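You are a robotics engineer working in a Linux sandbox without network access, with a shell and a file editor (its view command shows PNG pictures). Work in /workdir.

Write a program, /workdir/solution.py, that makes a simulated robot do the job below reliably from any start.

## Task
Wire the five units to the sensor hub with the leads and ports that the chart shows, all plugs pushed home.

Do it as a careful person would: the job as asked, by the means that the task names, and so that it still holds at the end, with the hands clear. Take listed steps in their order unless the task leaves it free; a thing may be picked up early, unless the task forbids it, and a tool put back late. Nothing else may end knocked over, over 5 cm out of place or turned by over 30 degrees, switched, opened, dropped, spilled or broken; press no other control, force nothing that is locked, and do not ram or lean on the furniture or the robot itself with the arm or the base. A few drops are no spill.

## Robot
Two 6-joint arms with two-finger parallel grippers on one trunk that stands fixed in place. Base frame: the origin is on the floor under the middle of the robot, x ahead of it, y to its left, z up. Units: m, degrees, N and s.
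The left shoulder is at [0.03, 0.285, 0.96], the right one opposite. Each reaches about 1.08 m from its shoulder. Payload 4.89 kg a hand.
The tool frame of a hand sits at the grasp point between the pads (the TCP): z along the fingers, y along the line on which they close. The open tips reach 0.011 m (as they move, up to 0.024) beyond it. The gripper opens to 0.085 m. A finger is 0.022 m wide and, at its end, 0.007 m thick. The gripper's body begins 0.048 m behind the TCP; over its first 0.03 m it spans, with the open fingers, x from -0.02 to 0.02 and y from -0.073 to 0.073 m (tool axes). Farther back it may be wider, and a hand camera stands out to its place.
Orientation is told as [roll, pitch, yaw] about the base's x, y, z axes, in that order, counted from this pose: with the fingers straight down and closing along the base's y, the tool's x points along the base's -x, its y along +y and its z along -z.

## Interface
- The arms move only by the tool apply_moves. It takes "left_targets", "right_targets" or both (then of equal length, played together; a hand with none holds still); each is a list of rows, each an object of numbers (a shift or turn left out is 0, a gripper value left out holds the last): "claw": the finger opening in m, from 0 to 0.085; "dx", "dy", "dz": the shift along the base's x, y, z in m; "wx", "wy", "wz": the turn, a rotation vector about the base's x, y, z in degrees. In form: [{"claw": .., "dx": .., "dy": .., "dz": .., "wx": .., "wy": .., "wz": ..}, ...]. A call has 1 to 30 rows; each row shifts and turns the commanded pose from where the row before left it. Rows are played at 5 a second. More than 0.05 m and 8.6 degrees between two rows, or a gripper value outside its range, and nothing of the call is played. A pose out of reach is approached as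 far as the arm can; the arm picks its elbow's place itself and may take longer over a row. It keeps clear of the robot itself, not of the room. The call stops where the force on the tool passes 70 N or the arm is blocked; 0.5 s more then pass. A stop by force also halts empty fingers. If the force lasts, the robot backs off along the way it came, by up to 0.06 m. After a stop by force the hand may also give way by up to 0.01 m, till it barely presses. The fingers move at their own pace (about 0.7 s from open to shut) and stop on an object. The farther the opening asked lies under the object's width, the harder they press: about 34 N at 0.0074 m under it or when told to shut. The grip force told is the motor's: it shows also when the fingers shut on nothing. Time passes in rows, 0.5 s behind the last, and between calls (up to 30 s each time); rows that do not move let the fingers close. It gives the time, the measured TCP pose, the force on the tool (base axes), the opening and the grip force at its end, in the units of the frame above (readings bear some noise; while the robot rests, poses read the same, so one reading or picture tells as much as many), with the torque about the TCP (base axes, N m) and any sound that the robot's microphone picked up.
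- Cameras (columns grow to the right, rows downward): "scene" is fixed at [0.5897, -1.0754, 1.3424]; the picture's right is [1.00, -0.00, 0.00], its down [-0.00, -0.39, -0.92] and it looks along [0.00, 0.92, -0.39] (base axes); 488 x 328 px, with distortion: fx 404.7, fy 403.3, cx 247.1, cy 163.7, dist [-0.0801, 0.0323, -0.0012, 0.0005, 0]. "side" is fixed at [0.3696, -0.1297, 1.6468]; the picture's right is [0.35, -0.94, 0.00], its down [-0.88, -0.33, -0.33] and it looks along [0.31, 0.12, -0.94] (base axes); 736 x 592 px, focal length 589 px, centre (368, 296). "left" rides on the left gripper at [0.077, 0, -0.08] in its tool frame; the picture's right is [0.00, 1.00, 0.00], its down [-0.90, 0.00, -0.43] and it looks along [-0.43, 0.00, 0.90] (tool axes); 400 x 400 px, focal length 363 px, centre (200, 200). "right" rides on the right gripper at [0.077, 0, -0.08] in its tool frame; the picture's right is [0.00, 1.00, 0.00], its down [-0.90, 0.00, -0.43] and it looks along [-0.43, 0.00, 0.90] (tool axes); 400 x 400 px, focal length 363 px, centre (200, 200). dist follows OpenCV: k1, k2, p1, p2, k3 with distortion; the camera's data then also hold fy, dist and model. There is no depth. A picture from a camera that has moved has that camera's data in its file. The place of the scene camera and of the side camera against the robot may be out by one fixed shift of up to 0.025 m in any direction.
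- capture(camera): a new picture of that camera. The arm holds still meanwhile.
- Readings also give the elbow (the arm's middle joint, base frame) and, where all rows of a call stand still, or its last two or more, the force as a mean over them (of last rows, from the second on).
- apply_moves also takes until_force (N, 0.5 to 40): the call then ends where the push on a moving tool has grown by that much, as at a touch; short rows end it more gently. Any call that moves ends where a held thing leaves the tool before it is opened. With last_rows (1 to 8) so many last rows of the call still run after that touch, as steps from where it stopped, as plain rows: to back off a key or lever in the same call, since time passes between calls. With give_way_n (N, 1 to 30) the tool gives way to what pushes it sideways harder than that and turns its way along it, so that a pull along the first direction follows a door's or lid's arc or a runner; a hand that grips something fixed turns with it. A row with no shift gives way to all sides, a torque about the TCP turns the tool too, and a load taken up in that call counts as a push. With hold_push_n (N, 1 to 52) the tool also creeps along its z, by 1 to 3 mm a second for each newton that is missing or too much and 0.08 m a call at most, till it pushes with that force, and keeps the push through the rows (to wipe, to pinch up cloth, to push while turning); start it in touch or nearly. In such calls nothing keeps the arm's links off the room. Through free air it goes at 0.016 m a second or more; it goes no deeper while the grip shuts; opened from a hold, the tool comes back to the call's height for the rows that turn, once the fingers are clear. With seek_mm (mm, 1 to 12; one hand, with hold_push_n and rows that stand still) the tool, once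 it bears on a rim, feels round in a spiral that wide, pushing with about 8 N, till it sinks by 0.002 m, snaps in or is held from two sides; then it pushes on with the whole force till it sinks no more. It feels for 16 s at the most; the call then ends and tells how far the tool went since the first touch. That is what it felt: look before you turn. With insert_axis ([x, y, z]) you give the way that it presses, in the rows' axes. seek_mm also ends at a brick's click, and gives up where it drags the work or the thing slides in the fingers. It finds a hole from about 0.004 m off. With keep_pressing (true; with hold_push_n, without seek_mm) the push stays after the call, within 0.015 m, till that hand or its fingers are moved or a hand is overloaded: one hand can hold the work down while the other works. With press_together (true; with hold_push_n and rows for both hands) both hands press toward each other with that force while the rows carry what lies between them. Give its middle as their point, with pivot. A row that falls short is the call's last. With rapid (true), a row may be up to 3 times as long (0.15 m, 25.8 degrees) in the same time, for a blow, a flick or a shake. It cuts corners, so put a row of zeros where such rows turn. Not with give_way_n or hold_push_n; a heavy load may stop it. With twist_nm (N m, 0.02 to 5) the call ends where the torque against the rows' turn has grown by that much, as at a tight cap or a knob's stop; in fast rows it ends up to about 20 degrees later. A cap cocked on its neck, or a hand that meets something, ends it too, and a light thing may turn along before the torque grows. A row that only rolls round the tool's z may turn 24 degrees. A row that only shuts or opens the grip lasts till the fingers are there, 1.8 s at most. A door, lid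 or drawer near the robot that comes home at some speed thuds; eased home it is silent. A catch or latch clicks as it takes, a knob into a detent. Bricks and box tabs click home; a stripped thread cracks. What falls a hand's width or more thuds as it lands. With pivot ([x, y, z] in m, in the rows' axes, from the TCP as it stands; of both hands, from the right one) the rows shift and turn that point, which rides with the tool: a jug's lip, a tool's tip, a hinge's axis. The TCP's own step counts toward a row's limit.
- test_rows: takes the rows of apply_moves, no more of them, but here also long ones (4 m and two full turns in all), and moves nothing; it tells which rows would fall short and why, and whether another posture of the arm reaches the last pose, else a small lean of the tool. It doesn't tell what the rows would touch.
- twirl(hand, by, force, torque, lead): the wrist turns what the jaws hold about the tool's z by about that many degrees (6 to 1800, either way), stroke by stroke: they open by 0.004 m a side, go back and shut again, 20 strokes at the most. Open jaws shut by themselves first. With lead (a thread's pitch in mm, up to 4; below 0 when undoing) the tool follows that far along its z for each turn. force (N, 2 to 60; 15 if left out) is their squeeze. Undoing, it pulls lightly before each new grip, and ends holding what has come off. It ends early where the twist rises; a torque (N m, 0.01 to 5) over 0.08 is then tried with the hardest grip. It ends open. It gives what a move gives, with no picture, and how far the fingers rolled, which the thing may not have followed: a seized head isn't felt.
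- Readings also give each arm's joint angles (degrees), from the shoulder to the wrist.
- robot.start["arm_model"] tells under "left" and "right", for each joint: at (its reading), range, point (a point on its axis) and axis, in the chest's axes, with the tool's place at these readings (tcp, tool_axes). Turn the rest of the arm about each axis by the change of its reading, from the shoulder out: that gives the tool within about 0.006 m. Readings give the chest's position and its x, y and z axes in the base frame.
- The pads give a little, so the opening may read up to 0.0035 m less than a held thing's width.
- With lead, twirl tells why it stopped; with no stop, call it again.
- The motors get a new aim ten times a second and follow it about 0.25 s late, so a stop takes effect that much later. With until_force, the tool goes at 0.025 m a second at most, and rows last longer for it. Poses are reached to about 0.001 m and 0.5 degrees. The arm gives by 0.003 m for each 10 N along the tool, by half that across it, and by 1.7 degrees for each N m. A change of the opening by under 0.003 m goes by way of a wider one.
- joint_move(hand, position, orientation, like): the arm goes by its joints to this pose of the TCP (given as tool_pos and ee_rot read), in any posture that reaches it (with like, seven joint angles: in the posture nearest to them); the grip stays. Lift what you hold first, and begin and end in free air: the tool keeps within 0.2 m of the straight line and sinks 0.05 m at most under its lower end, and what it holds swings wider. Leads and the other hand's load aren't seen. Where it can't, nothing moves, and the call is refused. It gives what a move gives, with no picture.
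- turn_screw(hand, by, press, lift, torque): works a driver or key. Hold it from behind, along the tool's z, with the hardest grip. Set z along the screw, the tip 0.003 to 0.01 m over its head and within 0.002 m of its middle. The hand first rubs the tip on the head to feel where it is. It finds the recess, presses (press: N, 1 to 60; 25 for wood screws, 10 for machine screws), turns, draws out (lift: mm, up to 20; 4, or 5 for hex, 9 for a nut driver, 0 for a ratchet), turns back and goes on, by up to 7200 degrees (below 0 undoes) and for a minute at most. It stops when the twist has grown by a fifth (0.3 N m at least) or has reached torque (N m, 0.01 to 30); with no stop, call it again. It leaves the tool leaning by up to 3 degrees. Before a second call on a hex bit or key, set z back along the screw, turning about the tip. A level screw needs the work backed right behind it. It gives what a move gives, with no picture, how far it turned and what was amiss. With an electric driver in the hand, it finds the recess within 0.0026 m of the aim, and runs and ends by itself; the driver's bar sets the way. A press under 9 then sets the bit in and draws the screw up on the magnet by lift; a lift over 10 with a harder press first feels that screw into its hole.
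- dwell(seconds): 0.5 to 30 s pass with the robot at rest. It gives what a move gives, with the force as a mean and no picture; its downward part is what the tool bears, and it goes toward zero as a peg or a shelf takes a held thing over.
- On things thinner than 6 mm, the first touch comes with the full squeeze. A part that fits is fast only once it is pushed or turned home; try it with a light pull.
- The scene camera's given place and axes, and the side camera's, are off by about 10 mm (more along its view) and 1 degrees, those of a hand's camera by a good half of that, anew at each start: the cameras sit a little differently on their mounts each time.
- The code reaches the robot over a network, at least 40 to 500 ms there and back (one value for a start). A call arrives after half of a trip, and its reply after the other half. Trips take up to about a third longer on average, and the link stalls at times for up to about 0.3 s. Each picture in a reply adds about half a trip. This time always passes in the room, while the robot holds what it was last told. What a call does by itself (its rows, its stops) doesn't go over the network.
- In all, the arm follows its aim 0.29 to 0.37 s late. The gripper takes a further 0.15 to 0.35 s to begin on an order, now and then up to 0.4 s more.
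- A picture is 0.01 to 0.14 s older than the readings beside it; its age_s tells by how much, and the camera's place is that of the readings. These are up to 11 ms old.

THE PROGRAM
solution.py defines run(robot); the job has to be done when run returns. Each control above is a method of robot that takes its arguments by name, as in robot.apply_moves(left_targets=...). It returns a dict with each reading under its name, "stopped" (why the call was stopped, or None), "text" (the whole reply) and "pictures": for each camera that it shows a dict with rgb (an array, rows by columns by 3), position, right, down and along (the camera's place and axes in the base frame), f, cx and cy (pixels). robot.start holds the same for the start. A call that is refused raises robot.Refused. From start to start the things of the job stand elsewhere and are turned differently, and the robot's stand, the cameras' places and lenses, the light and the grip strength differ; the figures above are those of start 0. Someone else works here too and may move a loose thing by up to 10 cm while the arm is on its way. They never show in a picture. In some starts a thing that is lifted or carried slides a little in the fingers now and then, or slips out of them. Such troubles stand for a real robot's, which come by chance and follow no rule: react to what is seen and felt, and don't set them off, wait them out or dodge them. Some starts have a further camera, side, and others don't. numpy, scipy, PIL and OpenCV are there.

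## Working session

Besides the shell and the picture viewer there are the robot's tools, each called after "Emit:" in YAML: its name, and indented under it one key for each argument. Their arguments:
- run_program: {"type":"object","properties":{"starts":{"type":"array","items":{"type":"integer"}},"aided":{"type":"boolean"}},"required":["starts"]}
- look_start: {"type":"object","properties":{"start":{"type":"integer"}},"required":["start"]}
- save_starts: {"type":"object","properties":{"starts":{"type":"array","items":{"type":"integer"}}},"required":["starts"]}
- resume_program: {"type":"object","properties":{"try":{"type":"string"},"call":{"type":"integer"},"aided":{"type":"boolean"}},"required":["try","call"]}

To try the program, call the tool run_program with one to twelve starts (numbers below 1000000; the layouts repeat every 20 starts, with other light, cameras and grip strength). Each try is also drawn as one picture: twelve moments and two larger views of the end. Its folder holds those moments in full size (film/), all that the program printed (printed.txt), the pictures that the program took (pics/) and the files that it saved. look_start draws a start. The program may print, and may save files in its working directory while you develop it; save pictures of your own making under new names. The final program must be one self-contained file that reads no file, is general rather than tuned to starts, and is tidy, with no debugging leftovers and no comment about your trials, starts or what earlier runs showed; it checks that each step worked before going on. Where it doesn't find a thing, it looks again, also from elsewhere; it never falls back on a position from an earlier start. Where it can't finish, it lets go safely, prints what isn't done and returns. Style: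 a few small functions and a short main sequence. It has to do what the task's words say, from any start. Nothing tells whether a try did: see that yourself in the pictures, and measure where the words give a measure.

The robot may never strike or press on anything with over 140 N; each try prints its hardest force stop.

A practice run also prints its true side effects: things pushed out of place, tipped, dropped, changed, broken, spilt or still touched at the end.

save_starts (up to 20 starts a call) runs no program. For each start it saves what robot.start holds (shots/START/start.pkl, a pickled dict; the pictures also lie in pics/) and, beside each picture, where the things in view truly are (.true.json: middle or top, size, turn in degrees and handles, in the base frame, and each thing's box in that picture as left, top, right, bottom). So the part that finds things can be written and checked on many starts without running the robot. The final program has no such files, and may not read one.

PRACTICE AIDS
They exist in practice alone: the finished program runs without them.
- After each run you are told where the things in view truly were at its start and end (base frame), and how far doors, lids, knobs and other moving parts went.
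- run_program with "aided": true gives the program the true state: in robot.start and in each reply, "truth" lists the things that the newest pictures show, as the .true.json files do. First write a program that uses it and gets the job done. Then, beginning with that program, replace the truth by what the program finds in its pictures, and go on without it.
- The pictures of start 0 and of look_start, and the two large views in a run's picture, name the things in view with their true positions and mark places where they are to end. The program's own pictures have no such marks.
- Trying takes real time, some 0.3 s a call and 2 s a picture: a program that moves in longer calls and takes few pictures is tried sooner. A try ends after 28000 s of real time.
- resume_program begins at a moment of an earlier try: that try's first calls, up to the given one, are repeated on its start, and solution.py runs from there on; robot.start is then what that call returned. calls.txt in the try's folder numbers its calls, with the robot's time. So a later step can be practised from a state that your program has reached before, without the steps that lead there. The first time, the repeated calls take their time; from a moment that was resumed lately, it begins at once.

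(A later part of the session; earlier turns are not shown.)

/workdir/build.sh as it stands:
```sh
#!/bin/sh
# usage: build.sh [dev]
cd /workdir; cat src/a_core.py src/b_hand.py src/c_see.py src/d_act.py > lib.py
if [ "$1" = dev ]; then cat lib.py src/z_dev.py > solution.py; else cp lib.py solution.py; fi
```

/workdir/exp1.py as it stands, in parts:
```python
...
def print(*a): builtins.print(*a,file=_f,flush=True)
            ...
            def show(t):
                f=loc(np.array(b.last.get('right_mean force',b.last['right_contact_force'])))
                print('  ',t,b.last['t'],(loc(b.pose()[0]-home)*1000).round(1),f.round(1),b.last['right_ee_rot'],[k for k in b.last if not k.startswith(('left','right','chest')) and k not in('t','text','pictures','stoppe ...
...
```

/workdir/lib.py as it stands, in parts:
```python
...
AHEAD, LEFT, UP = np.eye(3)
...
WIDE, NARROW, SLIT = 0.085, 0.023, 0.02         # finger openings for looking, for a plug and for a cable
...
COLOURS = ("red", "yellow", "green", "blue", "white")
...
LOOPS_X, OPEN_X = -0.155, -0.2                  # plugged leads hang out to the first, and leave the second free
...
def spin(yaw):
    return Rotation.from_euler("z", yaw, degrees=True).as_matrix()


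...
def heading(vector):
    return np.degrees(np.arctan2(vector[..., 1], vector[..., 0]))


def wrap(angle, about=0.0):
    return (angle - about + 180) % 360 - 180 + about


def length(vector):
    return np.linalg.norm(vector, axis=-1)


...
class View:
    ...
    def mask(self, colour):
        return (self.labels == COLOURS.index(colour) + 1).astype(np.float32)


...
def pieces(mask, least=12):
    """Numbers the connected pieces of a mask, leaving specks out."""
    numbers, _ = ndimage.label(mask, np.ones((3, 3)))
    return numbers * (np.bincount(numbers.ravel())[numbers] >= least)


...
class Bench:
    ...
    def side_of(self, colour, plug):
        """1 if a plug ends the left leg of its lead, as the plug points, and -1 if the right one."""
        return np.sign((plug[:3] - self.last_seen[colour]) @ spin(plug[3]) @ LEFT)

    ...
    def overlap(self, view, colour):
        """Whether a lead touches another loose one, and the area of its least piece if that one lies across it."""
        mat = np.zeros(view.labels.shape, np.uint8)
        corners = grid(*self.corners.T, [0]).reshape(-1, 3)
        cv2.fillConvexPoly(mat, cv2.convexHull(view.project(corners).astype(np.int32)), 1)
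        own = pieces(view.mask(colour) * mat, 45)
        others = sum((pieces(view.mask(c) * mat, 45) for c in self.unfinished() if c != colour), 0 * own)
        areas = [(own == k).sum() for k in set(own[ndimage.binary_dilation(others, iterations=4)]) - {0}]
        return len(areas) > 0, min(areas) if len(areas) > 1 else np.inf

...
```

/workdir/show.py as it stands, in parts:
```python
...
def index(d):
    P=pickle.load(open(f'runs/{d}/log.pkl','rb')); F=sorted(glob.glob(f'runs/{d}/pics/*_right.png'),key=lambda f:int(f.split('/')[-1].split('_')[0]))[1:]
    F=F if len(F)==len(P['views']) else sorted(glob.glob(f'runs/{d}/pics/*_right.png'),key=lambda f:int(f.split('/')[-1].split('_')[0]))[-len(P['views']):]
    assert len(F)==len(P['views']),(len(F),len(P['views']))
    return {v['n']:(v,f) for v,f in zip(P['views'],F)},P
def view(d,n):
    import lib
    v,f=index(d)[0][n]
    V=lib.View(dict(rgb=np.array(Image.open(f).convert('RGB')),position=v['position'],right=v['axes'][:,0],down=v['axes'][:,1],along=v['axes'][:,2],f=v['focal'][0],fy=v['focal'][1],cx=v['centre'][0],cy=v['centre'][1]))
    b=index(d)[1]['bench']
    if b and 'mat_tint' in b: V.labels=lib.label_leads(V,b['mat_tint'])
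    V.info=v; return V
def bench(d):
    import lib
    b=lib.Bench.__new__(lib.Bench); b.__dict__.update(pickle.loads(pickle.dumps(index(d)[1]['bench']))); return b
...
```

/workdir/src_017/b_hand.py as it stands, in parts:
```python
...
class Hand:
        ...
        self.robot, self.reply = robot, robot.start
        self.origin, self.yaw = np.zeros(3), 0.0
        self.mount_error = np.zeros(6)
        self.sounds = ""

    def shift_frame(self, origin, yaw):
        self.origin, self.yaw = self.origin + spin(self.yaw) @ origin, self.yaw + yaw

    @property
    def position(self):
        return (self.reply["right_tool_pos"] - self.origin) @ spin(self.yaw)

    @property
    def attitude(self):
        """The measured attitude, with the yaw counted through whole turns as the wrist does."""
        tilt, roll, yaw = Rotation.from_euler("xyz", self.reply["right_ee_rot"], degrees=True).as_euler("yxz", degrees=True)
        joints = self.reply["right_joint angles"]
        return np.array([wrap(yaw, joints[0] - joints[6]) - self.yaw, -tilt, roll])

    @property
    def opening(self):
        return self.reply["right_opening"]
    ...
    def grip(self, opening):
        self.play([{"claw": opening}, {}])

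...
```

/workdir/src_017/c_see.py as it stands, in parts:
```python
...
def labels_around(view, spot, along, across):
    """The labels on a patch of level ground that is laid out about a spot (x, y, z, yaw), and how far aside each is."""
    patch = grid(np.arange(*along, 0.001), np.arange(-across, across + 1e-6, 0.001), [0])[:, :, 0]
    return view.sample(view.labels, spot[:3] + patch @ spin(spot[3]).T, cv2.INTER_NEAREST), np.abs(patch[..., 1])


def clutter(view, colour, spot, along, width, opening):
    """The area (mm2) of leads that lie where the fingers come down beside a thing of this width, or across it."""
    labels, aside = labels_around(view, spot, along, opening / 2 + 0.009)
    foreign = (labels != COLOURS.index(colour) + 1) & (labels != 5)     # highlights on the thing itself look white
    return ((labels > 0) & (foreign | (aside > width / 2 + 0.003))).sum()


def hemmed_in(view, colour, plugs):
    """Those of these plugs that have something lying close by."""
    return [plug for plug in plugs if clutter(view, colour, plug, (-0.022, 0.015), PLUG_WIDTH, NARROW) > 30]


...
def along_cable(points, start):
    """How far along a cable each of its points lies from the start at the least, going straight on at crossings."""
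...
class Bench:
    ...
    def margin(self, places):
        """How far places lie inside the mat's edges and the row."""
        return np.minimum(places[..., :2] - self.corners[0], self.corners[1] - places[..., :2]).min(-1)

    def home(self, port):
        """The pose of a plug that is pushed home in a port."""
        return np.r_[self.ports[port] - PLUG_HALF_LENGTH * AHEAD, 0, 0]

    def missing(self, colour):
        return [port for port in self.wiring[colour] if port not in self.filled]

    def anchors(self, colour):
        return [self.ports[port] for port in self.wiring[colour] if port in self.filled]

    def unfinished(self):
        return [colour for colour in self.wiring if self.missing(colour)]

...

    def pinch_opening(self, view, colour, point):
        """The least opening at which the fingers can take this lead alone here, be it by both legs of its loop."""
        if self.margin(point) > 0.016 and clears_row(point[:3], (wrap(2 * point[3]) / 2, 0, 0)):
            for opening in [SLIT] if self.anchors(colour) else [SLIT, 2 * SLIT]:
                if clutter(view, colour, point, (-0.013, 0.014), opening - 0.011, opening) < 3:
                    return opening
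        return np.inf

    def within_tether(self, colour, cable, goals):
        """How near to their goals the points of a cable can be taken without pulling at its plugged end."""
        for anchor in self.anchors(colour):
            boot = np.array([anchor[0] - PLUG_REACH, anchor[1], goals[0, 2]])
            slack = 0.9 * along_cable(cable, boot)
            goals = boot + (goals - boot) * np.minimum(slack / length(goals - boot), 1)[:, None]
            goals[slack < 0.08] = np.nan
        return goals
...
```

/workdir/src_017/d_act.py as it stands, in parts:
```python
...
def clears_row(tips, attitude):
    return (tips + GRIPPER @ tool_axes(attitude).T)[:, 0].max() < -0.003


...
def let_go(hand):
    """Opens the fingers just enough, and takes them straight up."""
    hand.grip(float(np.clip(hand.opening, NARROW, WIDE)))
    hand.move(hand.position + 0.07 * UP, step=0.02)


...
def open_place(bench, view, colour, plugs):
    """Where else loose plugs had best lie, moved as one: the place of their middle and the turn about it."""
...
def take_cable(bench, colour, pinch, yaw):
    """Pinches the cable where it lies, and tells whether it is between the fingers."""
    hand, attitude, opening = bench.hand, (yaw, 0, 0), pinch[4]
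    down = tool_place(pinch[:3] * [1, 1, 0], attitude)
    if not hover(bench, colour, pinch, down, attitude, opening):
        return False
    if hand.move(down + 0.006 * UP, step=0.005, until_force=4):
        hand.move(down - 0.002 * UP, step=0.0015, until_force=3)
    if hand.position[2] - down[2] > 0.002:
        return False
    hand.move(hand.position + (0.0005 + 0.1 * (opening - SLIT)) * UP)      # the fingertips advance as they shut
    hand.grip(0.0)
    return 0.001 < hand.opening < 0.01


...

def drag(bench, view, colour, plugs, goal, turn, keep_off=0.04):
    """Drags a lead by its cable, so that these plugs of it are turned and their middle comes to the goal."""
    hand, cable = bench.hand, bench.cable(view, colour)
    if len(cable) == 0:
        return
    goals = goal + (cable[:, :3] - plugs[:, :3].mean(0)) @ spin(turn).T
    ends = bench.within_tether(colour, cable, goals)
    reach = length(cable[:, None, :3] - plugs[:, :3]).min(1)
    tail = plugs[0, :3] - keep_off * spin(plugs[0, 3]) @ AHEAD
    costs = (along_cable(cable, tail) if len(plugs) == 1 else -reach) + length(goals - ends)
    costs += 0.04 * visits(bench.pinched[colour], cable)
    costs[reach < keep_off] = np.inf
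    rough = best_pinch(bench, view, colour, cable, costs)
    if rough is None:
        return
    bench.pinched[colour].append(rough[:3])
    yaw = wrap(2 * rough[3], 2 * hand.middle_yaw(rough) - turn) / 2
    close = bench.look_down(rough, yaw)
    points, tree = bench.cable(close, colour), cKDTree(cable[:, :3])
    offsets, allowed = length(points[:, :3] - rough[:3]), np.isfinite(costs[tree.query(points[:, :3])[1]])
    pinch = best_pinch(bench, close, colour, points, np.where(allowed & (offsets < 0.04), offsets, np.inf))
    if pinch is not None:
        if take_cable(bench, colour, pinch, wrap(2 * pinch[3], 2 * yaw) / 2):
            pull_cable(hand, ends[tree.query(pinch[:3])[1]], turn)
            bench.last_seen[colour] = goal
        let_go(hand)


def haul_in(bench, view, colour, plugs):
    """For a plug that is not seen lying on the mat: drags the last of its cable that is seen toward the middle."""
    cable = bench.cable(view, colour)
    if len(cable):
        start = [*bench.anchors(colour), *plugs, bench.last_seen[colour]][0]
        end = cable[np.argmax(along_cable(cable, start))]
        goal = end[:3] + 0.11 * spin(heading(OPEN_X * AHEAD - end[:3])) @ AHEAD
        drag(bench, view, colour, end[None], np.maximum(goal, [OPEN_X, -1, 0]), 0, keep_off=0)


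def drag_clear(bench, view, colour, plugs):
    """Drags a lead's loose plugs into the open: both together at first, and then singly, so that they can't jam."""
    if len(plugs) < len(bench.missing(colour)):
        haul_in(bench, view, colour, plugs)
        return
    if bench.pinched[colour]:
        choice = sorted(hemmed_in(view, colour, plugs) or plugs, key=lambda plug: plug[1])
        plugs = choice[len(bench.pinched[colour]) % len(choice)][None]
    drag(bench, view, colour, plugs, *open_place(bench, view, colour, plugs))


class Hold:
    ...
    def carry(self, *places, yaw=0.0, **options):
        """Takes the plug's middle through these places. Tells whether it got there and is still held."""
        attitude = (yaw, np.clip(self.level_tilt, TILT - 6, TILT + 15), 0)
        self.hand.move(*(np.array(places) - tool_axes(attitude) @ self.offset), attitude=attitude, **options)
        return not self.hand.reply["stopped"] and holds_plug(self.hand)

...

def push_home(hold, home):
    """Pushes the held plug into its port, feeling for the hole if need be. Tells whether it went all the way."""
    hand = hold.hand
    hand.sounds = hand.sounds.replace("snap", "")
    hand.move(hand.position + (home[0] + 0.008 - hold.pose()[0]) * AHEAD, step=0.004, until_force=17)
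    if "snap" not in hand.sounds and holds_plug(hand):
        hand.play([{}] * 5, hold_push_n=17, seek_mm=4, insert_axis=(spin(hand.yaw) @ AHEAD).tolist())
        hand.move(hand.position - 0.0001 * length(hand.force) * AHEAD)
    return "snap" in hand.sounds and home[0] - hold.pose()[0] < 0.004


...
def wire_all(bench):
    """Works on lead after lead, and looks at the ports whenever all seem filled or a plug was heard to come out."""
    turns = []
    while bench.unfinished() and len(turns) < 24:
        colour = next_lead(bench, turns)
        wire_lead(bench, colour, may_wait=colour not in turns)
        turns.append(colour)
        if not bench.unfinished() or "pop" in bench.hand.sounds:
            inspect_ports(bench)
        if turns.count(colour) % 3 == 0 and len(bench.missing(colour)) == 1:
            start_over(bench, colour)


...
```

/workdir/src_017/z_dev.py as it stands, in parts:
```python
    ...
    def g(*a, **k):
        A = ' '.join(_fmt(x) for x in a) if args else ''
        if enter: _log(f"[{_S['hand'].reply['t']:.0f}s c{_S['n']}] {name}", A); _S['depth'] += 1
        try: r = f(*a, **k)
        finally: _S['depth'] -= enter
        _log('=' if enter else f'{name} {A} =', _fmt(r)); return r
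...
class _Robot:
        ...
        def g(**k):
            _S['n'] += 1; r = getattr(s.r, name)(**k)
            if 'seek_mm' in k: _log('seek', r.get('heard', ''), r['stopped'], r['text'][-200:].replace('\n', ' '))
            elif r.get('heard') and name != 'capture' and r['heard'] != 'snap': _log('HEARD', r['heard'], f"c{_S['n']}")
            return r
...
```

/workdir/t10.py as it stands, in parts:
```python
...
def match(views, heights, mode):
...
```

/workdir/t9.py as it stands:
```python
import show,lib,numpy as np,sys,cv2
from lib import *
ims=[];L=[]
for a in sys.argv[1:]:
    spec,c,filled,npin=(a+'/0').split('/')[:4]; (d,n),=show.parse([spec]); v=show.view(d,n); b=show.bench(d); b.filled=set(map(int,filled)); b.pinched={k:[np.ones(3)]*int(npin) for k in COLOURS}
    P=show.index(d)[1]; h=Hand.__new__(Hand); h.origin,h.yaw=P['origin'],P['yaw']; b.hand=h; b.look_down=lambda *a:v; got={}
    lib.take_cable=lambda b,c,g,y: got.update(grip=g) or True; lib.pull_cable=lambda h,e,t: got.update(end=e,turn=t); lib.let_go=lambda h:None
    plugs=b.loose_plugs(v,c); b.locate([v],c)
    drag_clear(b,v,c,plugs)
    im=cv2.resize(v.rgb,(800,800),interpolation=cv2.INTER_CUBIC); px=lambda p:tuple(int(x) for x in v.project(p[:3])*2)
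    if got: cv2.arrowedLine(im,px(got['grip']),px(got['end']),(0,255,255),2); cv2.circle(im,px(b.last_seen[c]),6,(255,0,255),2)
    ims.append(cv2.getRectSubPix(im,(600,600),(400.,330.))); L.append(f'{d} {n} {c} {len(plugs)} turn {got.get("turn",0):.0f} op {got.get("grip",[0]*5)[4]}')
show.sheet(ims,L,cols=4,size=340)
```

```bash
cd /workdir && python3 - <<'EOF'
import re
def sub(path, old, new):
    s=open(path).read(); assert s.count(old)==1,(path,old,s.count(old)); open(path,'w').write(s.replace(old,new))
sub('src/b_hand.py','''    @property
    def force(self):''','''    @property
    def squeeze(self):
        return self.reply["right_gripper_force"]

    @property
    def force(self):''')
sub('src/c_see.py','''    def pinch_opening(self, view, colour, point):
        """The least opening at which the fingers can take this lead alone here, be it by both legs of its loop."""
        if self.margin(point) > 0.016 and clears_row(point[:3], (wrap(2 * point[3]) / 2, 0, 0)):
            for opening in [SLIT] if self.anchors(colour) else [SLIT, 2 * SLIT]:
                if clutter(view, colour, point, (-0.013, 0.014), opening - 0.011, opening) < 3:
                    return opening
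        return np.inf
''','''    def pinch_opening(self, view, colour, point):
        """The opening at which the fingers can take this lead alone here: a slit for one leg, or wider for both."""
        if self.margin(point) > 0.016 and clears_row(point[:3], (wrap(2 * point[3]) / 2, 0, 0)):
            labels, _ = labels_around(view, point, (-0.013, 0.014), SLIT / 2)
            single = (labels == COLOURS.index(colour) + 1).sum(1).max() < 8
            for opening in [SLIT] * int(single) + [2 * SLIT] * (not self.anchors(colour)):
                if clutter(view, colour, point, (-0.013, 0.014), opening - 0.011, opening) < 3:
                    return opening
        return np.inf

    def within_mat(self, goals, insets):
        """The nearest places to these goals that lie that far inside the mat's edges."""
        insets = np.reshape(insets, (-1, 1))
        return np.c_[np.clip(goals[:, :2], self.corners[0] + insets, self.corners[1] - insets), goals[:, 2]]
''')
sub('src/d_act.py','''    hand.grip(0.0)
    return 0.001 < hand.opening < 0.01
''','''    hand.grip(0.0065)
    if hand.squeeze < 3:        # two legs side by side are held already, and must not be crushed together
        hand.grip(0.002)
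    return hand.squeeze > 1.5 and hand.opening < 0.01
''')
sub('src/d_act.py','''    """Pinches the cable where it lies, and tells whether it is between the fingers."""''','''    """Pinches the cable lightly where it lies, and tells whether it is between the fingers."""''')
sub('src/d_act.py','''def drag(bench, view, colour, plugs, goal, turn, keep_off=0.04):
    """Drags a lead by its cable, so that these plugs of it are turned and their middle comes to the goal."""
    hand, cable = bench.hand, bench.cable(view, colour)
    if len(cable) == 0:
        return
    goals = goal + (cable[:, :3] - plugs[:, :3].mean(0)) @ spin(turn).T
    ends = bench.within_tether(colour, cable, goals)
    reach = length(cable[:, None, :3] - plugs[:, :3]).min(1)
''','''def drag(bench, view, colour, cable, plugs, goal, turn, keep_off=0.04):
    """Drags a lead by this stretch of its cable, so that these plugs are turned and their middle comes to the goal.

    Only the bend of a loop is ever taken past the bench's edge, and only while both plugs stay well inside it.
    """
    hand = bench.hand
    reach = length(cable[:, None, :3] - plugs[:, :3]).min(1)
    goals = goal + (cable[:, :3] - plugs[:, :3].mean(0)) @ spin(turn).T
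    ends = bench.within_tether(colour, cable, bench.within_mat(goals, 0.04 if len(plugs) == 1 else 0.11 - reach))
''')
sub('src/d_act.py','''def haul_in(bench, view, colour, plugs):
    """For a plug that is not seen lying on the mat: drags the last of its cable that is seen toward the middle."""
    cable = bench.cable(view, colour)
    if len(cable):
        start = [*bench.anchors(colour), *plugs, bench.last_seen[colour]][0]
        end = cable[np.argmax(along_cable(cable, start))]
        goal = end[:3] + 0.11 * spin(heading(OPEN_X * AHEAD - end[:3])) @ AHEAD
        drag(bench, view, colour, end[None], np.maximum(goal, [OPEN_X, -1, 0]), 0, keep_off=0)
''','''def haul_in(bench, view, colour, cable, plugs):
    """For a plug that is not seen lying on the mat: drags the last of its cable that is seen toward the middle."""
    start = [*bench.anchors(colour), *plugs, bench.last_seen[colour]][0]
    end = cable[np.argmax(along_cable(cable, start))]
    goal = end[:3] + 0.11 * spin(heading(OPEN_X * AHEAD - end[:3])) @ AHEAD
    drag(bench, view, colour, cable, end[None], np.maximum(goal, [OPEN_X, -1, 0]), 0, keep_off=0)
''')
sub('src/d_act.py','''    if len(plugs) < len(bench.missing(colour)):
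        haul_in(bench, view, colour, plugs)
        return
    if bench.pinched[colour]:
        choice = sorted(hemmed_in(view, colour, plugs) or plugs, key=lambda plug: plug[1])
        plugs = choice[len(bench.pinched[colour]) % len(choice)][None]
    drag(bench, view, colour, plugs, *open_place(bench, view, colour, plugs))
''','''    cable, all_seen = bench.cable(view, colour), len(plugs) == len(bench.missing(colour))
    if all_seen and bench.pinched[colour]:
        choice = sorted(hemmed_in(view, colour, plugs) or plugs, key=lambda plug: plug[1])
        plug = choice[len(bench.pinched[colour]) % len(choice)]
        own_leg = length(cable[:, :3] - plug[:3]) < length(cable[:, None, :3] - plugs[:, :3]).min(1) + 0.01
        cable, plugs = cable[own_leg], plug[None]
    if len(cable) and all_seen:
        drag(bench, view, colour, cable, plugs, *open_place(bench, view, colour, plugs))
    elif len(cable):
        haul_in(bench, view, colour, cable, plugs)
''')
sub('src/d_act.py','''        push_home(hold, home)
        let_go(bench.hand)
''','''        hold.carry(home[:3] + 0.008 * AHEAD, step=0.004, until_force=17)
        let_go(bench.hand)
''')
sub('src/d_act.py','''    while bench.unfinished() and len(turns) < 24:''','''    while len(turns) < 24 and any(turns.count(colour) < 10 for colour in bench.unfinished()):''')
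EOF
./build.sh dev; python3 t9.py 017_109:97/yellow/03/0 017_109:114/yellow/03/1 017_109:131/yellow/03/2 017_129:267/blue/03271569/0 017_129:288/blue/03271569/1 017_129:305/blue/03271569/2 017_129:346/blue/03271569/3 017_129:364/blue/03271569/4 017_113:136/red/0327/0 017_113:153/red/0327/1 017_113:170/red/0327/2 017_133:187/red/0327/0 017_133:214/red/0327/2 017_112:70/green//1 017_112:87/green//2 017_118:100/red/03/1
```

```text
(no output)
```

View /workdir/v/a.png

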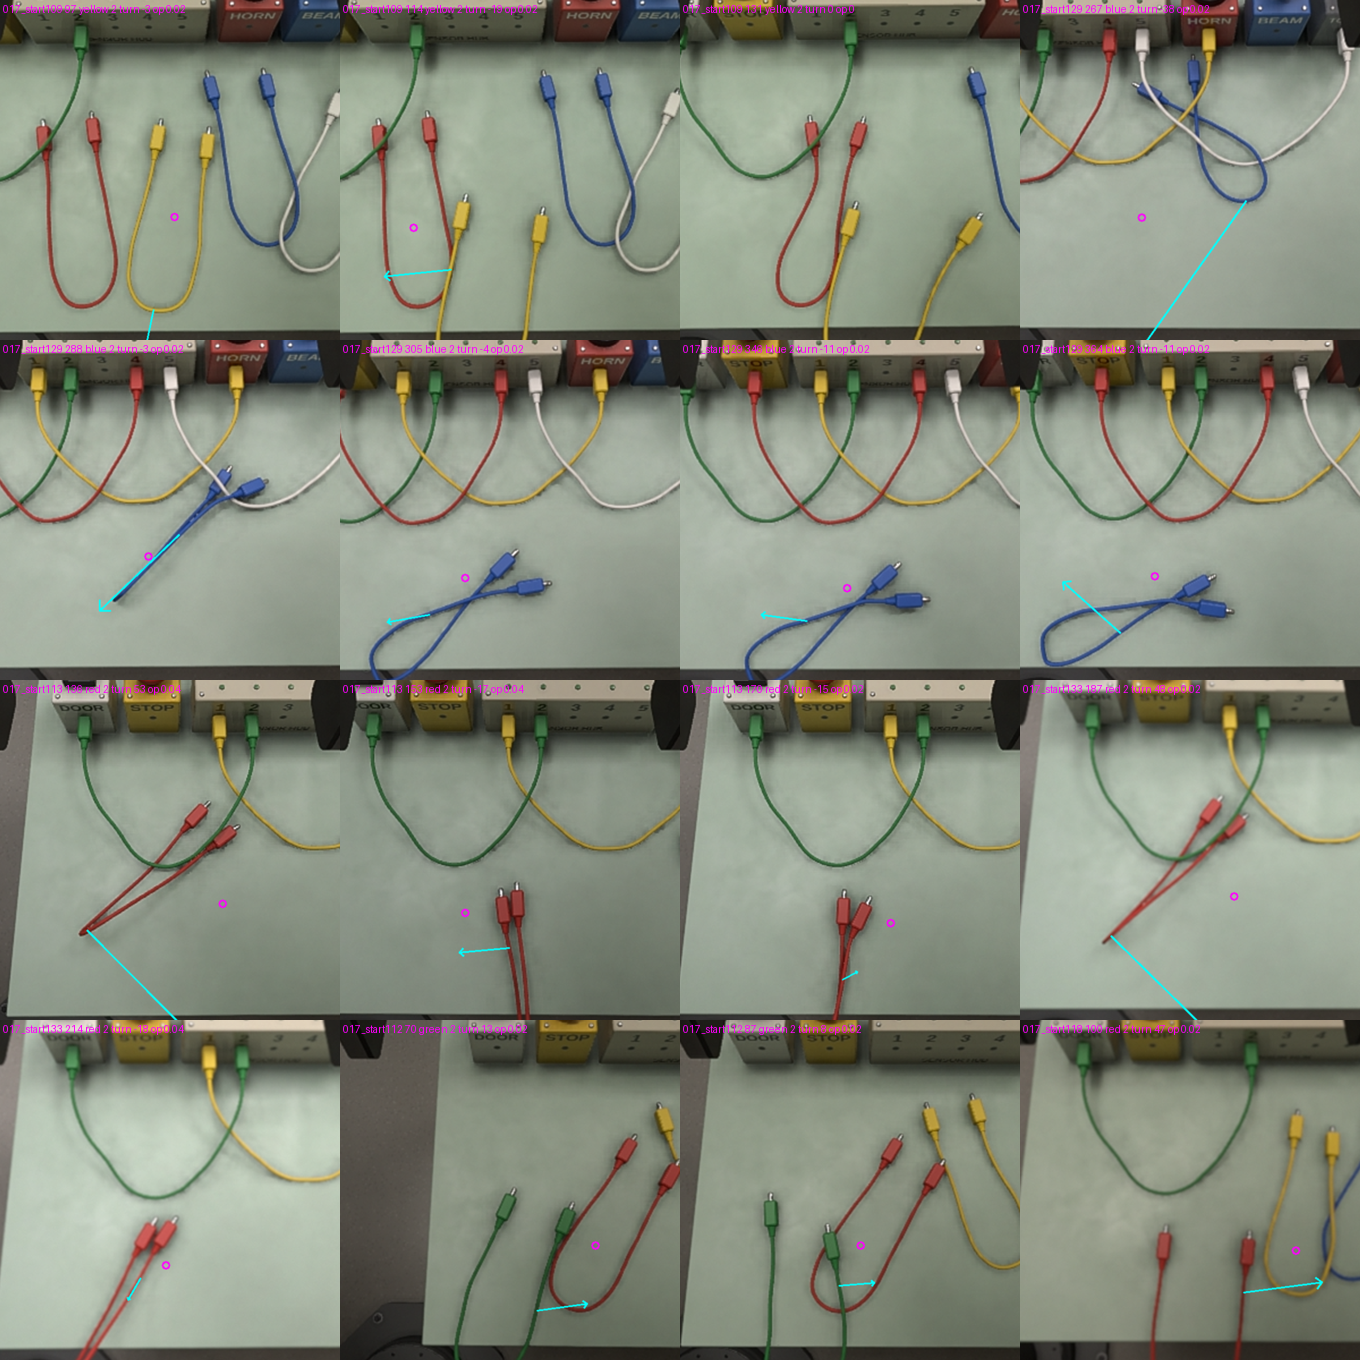

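```bash
cd /workdir && cat > ed.py <<'EOF'
def sub(path, old, new):
    path='/workdir/src/'+path+'.py'
    s=open(path).read(); assert s.count(old)==1,(path,old,s.count(old)); open(path,'w').write(s.replace(old,new))
EOF
python3 - <<'EOF'
from ed import sub
sub('d_act','''def open_place(bench, view, colour, plugs):
    """Where else loose plugs had best lie, moved as one: the place of their middle and the turn about it."""
''','''def open_place(bench, view, colour, plugs, staying):
    """Where else loose plugs had best lie, moved as one: the place of their middle and the turn about it."""
''')
sub('d_act','''    elif len(plugs) == 1:       # one leg is drawn back and a little away from the other
        outward = bench.side_of(colour, plugs[0]) * spin(plugs[0, 3]) @ LEFT
        costs += [trailing, turns / 15, np.maximum(0.015 + travel @ outward, 0) / 0.005]
''','''    elif len(staying):          # one leg is drawn back, on its own side of the plug that stays
        outward = bench.side_of(colour, plugs[0]) * spin(plugs[0, 3]) @ LEFT
        costs += [trailing, turns / 15, np.maximum(0.04 - (goals[:, :3] - staying[0, :3]) @ outward, 0) / 0.007]
''')
sub('d_act','''    cable, all_seen = bench.cable(view, colour), len(plugs) == len(bench.missing(colour))
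    if all_seen and bench.pinched[colour]:
        choice = sorted(hemmed_in(view, colour, plugs) or plugs, key=lambda plug: plug[1])
        plug = choice[len(bench.pinched[colour]) % len(choice)]
        own_leg = length(cable[:, :3] - plug[:3]) < length(cable[:, None, :3] - plugs[:, :3]).min(1) + 0.01
        cable, plugs = cable[own_leg], plug[None]
    if len(cable) and all_seen:
        drag(bench, view, colour, cable, plugs, *open_place(bench, view, colour, plugs))
    elif len(cable):
        haul_in(bench, view, colour, cable, plugs)
''','''    cable, all_seen = bench.cable(view, colour), len(plugs) == len(bench.missing(colour))
    moved = np.ones(len(plugs), bool)
    if all_seen and bench.pinched[colour]:
        choice = sorted(hemmed_in(view, colour, plugs) or plugs, key=lambda plug: plug[1])
        moved = (plugs == choice[len(bench.pinched[colour]) % len(choice)]).all(1)
        reach = length(cable[:, None, :3] - plugs[:, :3])
        cable = cable[reach[:, moved.argmax()] < reach.min(1) + 0.01]       # that plug's own leg
    if len(cable) and all_seen:
        drag(bench, view, colour, cable, plugs[moved], *open_place(bench, view, colour, plugs[moved], plugs[~moved]))
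    elif len(cable):
        haul_in(bench, view, colour, cable, plugs)
''')
EOF
./build.sh dev; python3 t9.py 017_109:114/yellow/03/1 017_107:153/red/0327/1 017_129:288/blue/03271569/1 017_129:305/blue/03271569/2 017_129:346/blue/03271569/3 017_129:364/blue/03271569/4 017_113:153/red/0327/1 017_113:170/red/0327/2 017_133:214/red/0327/2 017_112:70/green//1 017_112:87/green//2 017_118:100/red/03/1 017_118:117/red/03/2 017_149:117/yellow/03/1 017_149:288/blue/03271569/1 017_149:305/blue/03271569/2
```

```text
(no output)
```

View /workdir/v/a.png

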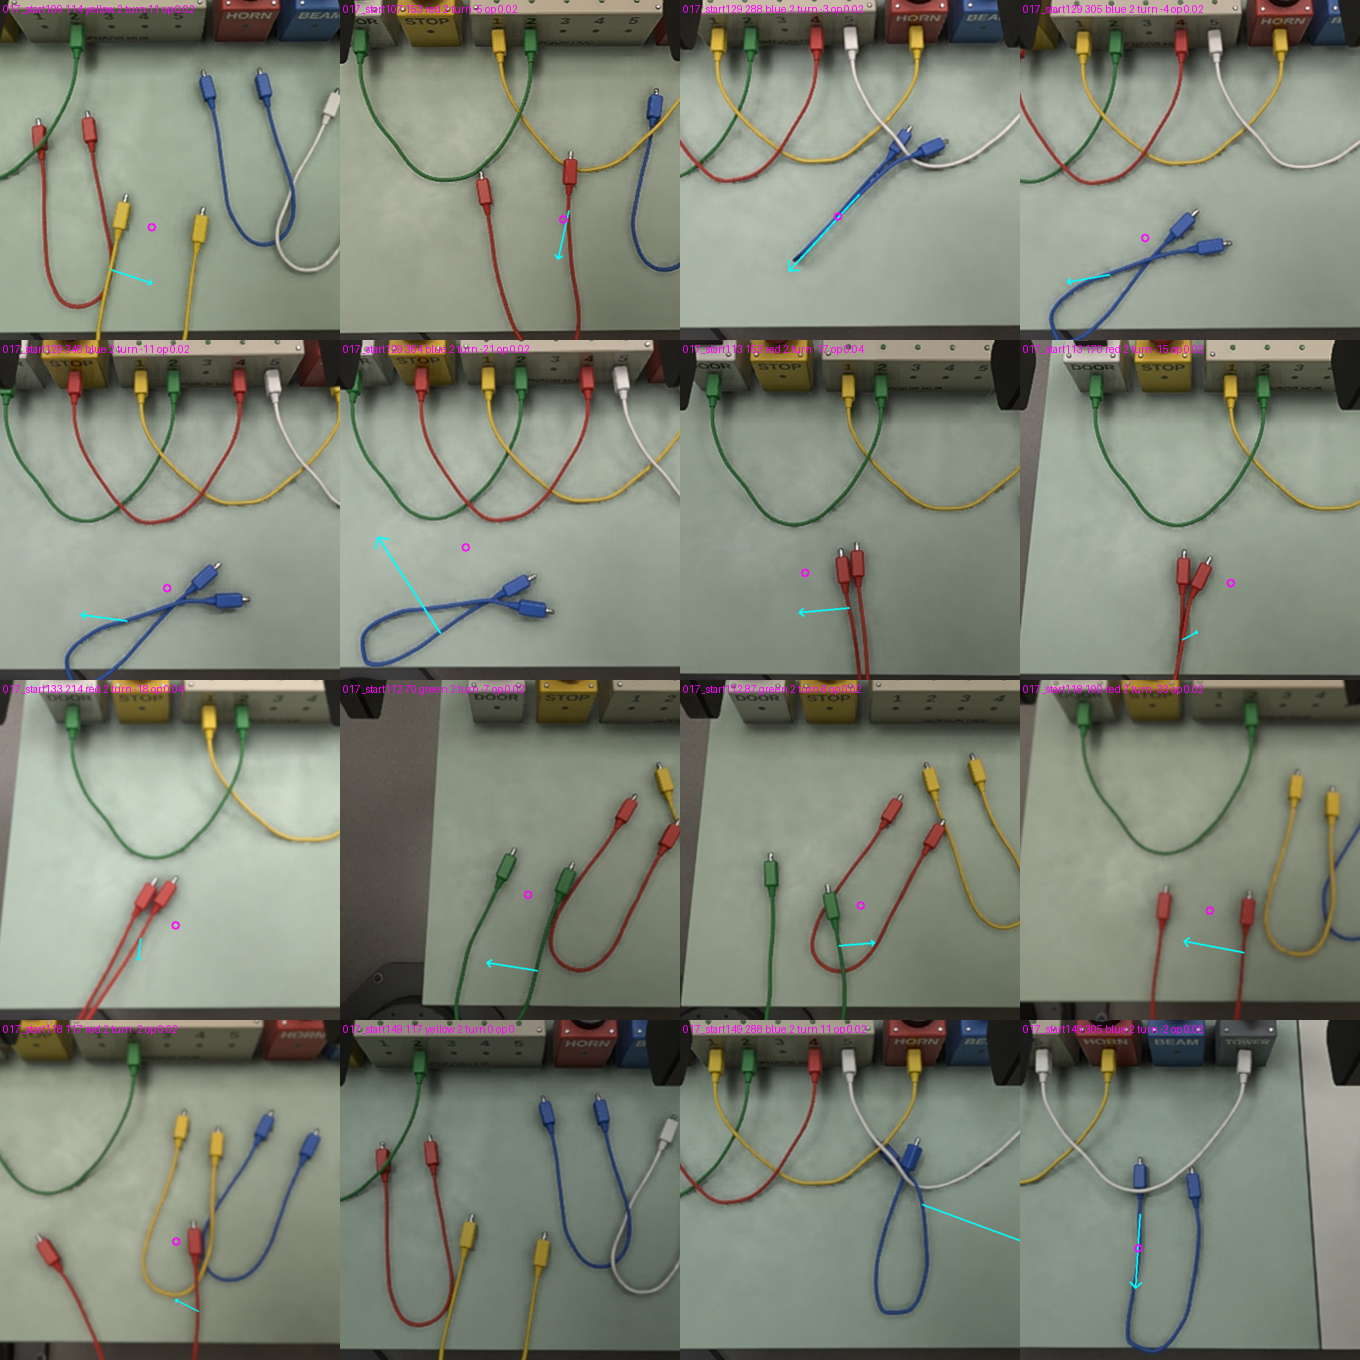

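```bash
cd /workdir && for r in 017_start109 017_start129 017_start149 014_start69 015_start89; do echo $r; grep -E "^(overlap|next_lead)" runs/$r/log.txt | sed 's/overlap B V[0-9]* //; s/next_lead B .* = /=> /' | head -18 | tr '\n' ';' ; echo; done; python3 show.py 017_129:172,174,176,190,194,210,212 017_149:173,191,211 014_69:36,38
```

```text
017_start109
yellow = (True inf);green = (False inf);blue = (True 720);red = (False inf);white = (True 551);=> green;yellow = (True inf);blue = (True 719);red = (False inf);white = (True 544);=> yellow;blue = (True 717);red = (False inf);white = (True 560);=> blue;yellow = (False inf);red = (False inf);white = (False inf);
017_start129
yellow = (True inf);green = (False inf);blue = (True 689);red = (False inf);white = (True 540);=> green;yellow = (True inf);blue = (True 692);red = (False inf);white = (True 546);=> yellow;blue = (True 438);red = (False inf);white = (True 534);=> white;blue = (False inf);red = (False inf);=> red;
017_start149
yellow = (True inf);green = (False inf);blue = (True 698);red = (False inf);white = (True 530);=> green;yellow = (True inf);blue = (True 696);red = (False inf);white = (True 534);=> yellow;blue = (True 429);red = (False inf);white = (True 535);=> white;blue = (False inf);red = (False inf);=> red;
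014_start69
yellow = (True inf);green = (False inf);blue = (True 693);red = (False inf);white = (True 527);=> green;yellow = (True inf);blue = (True 681);red = (False inf);white = (True 524);=> yellow;blue = (True 423);red = (False inf);white = (True 528);=> white;blue = (True 537);red = (False inf);=> blue;
015_start89
yellow = (True inf);green = (False inf);blue = (True 696);red = (False inf);white = (True 149);=> green;yellow = (True inf);blue = (True 695);red = (False inf);white = (True 151);=> yellow;blue = (True 435);red = (False inf);white = (True 527);=> white;blue = (False inf);red = (False inf);=> red;
```

View /workdir/v/a.png

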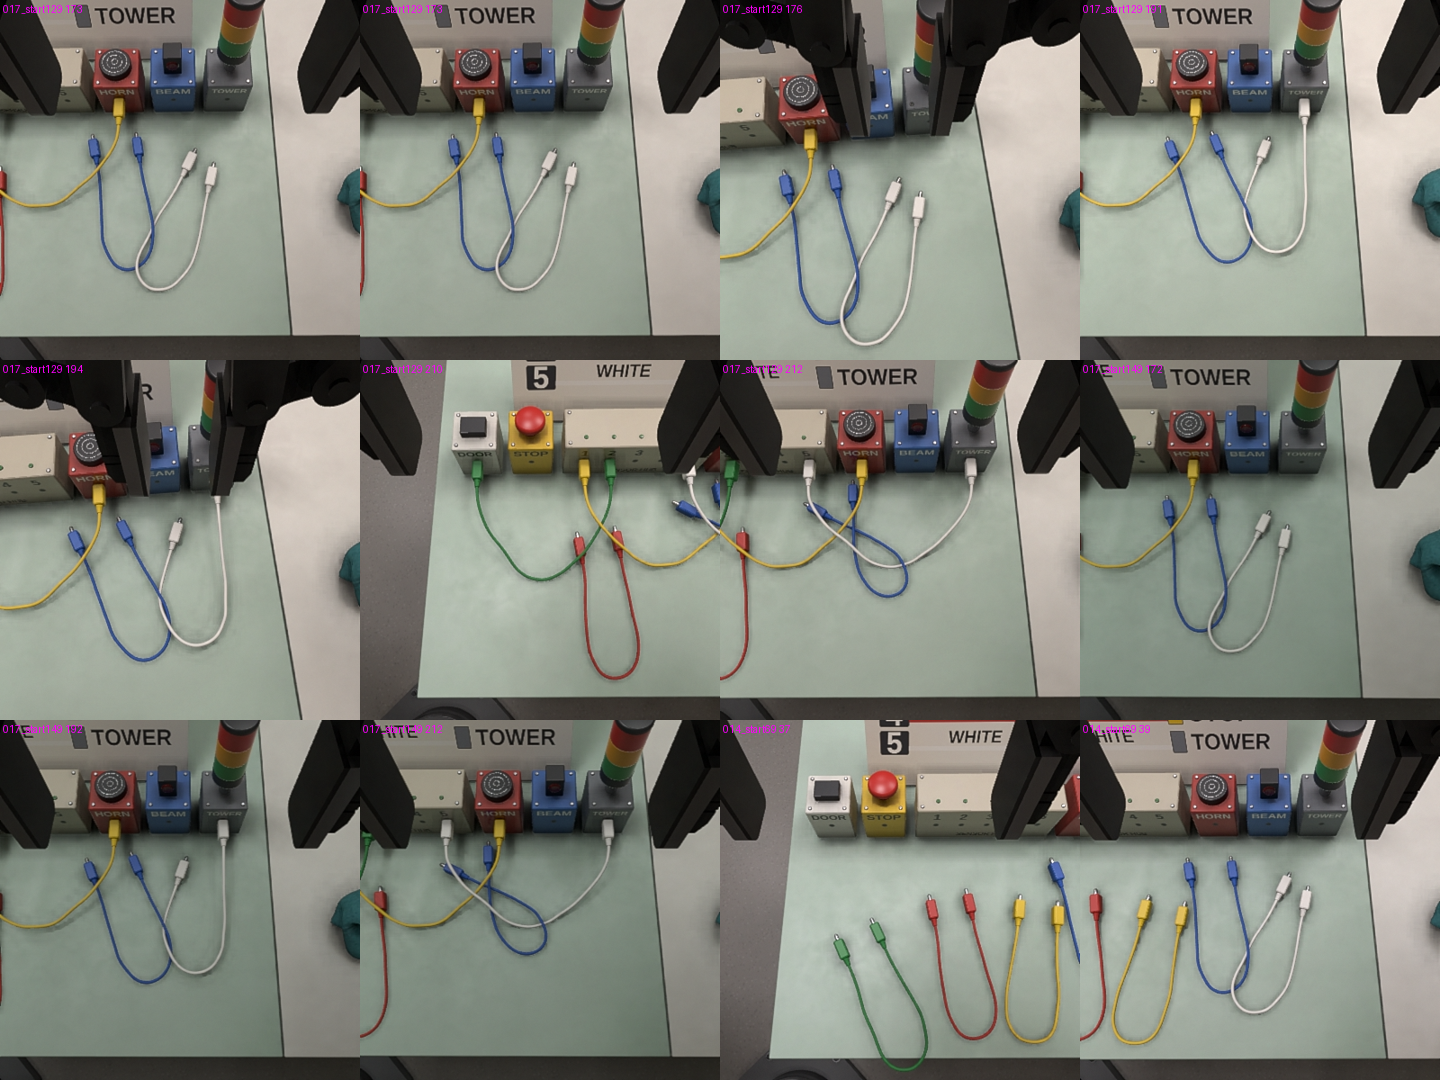

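```bash
cd /workdir && python3 - <<'EOF'
from ed import sub
sub('c_see','''        own = pieces(view.mask(colour) * mat, 45)
        others = sum((pieces(view.mask(c) * mat, 45) for c in self.unfinished() if c != colour), 0 * own)
''','''        masks = {c: pieces(view.mask(c) * mat, 45) > 0 for c in COLOURS}
        own, nothing = masks.pop(colour), np.zeros(mat.shape, bool)
        others, wired = (sum((masks[c] for c in masks if bool(self.missing(c)) == loose), nothing) for loose in (True, False))
        own = pieces(own | ndimage.binary_dilation(own, iterations=5) & ndimage.binary_dilation(wired, iterations=2))
''')
EOF
./build.sh dev; cat > t24.py <<'EOF'
import re,glob,sys,numpy as np,lib,show
for d in sorted(glob.glob('runs/01[457]_start*')):
    d=d[5:]; L=open(f'runs/{d}/log.txt').read().split('\n'); b=show.bench(d); grp=[]
    for l in L:
        m=re.match(r'overlap B V(\d+) (\w+) = \((\w+) (\w+)\)',l)
        if m: grp.append(m.groups())
        elif l.startswith('next_lead') and grp:
            un=[g[1] for g in grp]
            b.filled={p for c in b.wiring if c not in un for p in b.wiring[c]}
            out=[]
            for n,c,t,a in grp:
                r=b.overlap(show.view(d,int(n)),c)
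                if (str(r[0])!=t) or (np.isinf(r[1])!=(a=='inf')) or (a!='inf' and abs(r[1]-float(a))>60): out.append((n,c,t,a,'->',bool(r[0]),float(r[1])))
            if out: print(d,l[9:],out,[g[1:] for g in grp if g[2]=='True'])
            grp=[]
EOF
python3 t24.py
```

```text
014_start60  B (blue yellow) = red [('101', 'red', 'True', '563', '->', False, inf)] [('red', 'True', '563')]
014_start69  B (green yellow) = white [('168', 'blue', 'True', '423', '->', True, 693.0)] [('blue', 'True', '423'), ('white', 'True', '528')]
014_start69  B (green yellow white) = blue [('197', 'blue', 'True', '537', '->', False, inf)] [('blue', 'True', '537')]
014_start75  B (white green) = yellow [('145', 'red', 'True', '128', '->', True, inf)] [('yellow', 'True', 'inf'), ('red', 'True', '128')]
015_start80  B (blue) = yellow [('96', 'yellow', 'True', '598', '->', True, 675.0)] [('yellow', 'True', '598'), ('red', 'True', '511')]
015_start80  B (blue yellow) = red [('107', 'red', 'True', '536', '->', False, inf)] [('red', 'True', '536')]
015_start80  B (blue yellow red) = green [('136', 'yellow', 'True', '454', '->', False, inf), ('136', 'green', 'True', '66', '->', False, inf)] [('yellow', 'True', '454'), ('green', 'True', '66')]
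015_start89  B (green yellow) = white [('160', 'blue', 'True', '435', '->', True, 700.0)] [('blue', 'True', '435'), ('white', 'True', '527')]
015_start92  B (white) = green [('56', 'blue', 'True', '689', '->', False, inf)] [('yellow', 'True', 'inf'), ('green', 'True', 'inf'), ('blue', 'True', '689'), ('red', 'True', '270')]
015_start93  B (yellow green red) = yellow [('185', 'yellow', 'True', 'inf', '->', False, inf)] [('yellow', 'True', 'inf')]
015_start93  B (yellow green red yellow red) = blue [('234', 'yellow', 'True', 'inf', '->', False, inf)] [('yellow', 'True', 'inf')]
015_start93  B (yellow green red yellow red blue white yellow red yellow red yellow red yellow red yellow) = blue [('589', 'blue', 'True', '387', '->', False, inf), ('587', 'red', 'True', '392', '->', False, inf)] [('blue', 'True', '387'), ('red', 'True', '392')]
015_start93  B (yellow green red yellow red blue white yellow red yellow red yellow red yellow red yellow blue yellow red yellow green) = red [('732', 'yellow', 'True', '133', '->', True, inf), ('730', 'red', 'True', '144', '->', True, 381.0)] [('yellow', 'True', '133'), ('red', 'True', '144')]
015_start93  B (yellow green red yellow red blue white yellow red yellow red yellow red yellow red yellow blue yellow red yellow green red) = green [('786', 'green', 'True', '142', '->', True, inf)] [('yellow', 'True', '485'), ('green', 'True', '142')]
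015_start93  B (yellow green red yellow red blue white yellow red yellow red yellow red yellow red yellow blue yellow red yellow green red green) = yellow [('867', 'red', 'True', '170', '->', True, inf)] [('yellow', 'True', '475'), ('red', 'True', '170')]
017_start100  B (blue yellow) = red [('104', 'red', 'True', '602', '->', False, inf)] [('red', 'True', '602')]
017_start112  B (white) = green [('51', 'blue', 'True', '707', '->', False, inf)] [('yellow', 'True', 'inf'), ('green', 'True', 'inf'), ('blue', 'True', '707'), ('red', 'True', '283')]
017_start129  B (green yellow) = white [('171', 'blue', 'True', '438', '->', True, 690.0)] [('blue', 'True', '438'), ('white', 'True', '534')]
017_start149  B (green yellow) = white [('170', 'blue', 'True', '429', '->', True, 710.0)] [('blue', 'True', '429'), ('white', 'True', '535')]
```

```bash
cd /workdir && ./build.sh dev && cp -r src src_019
```

```text
(no output)
```

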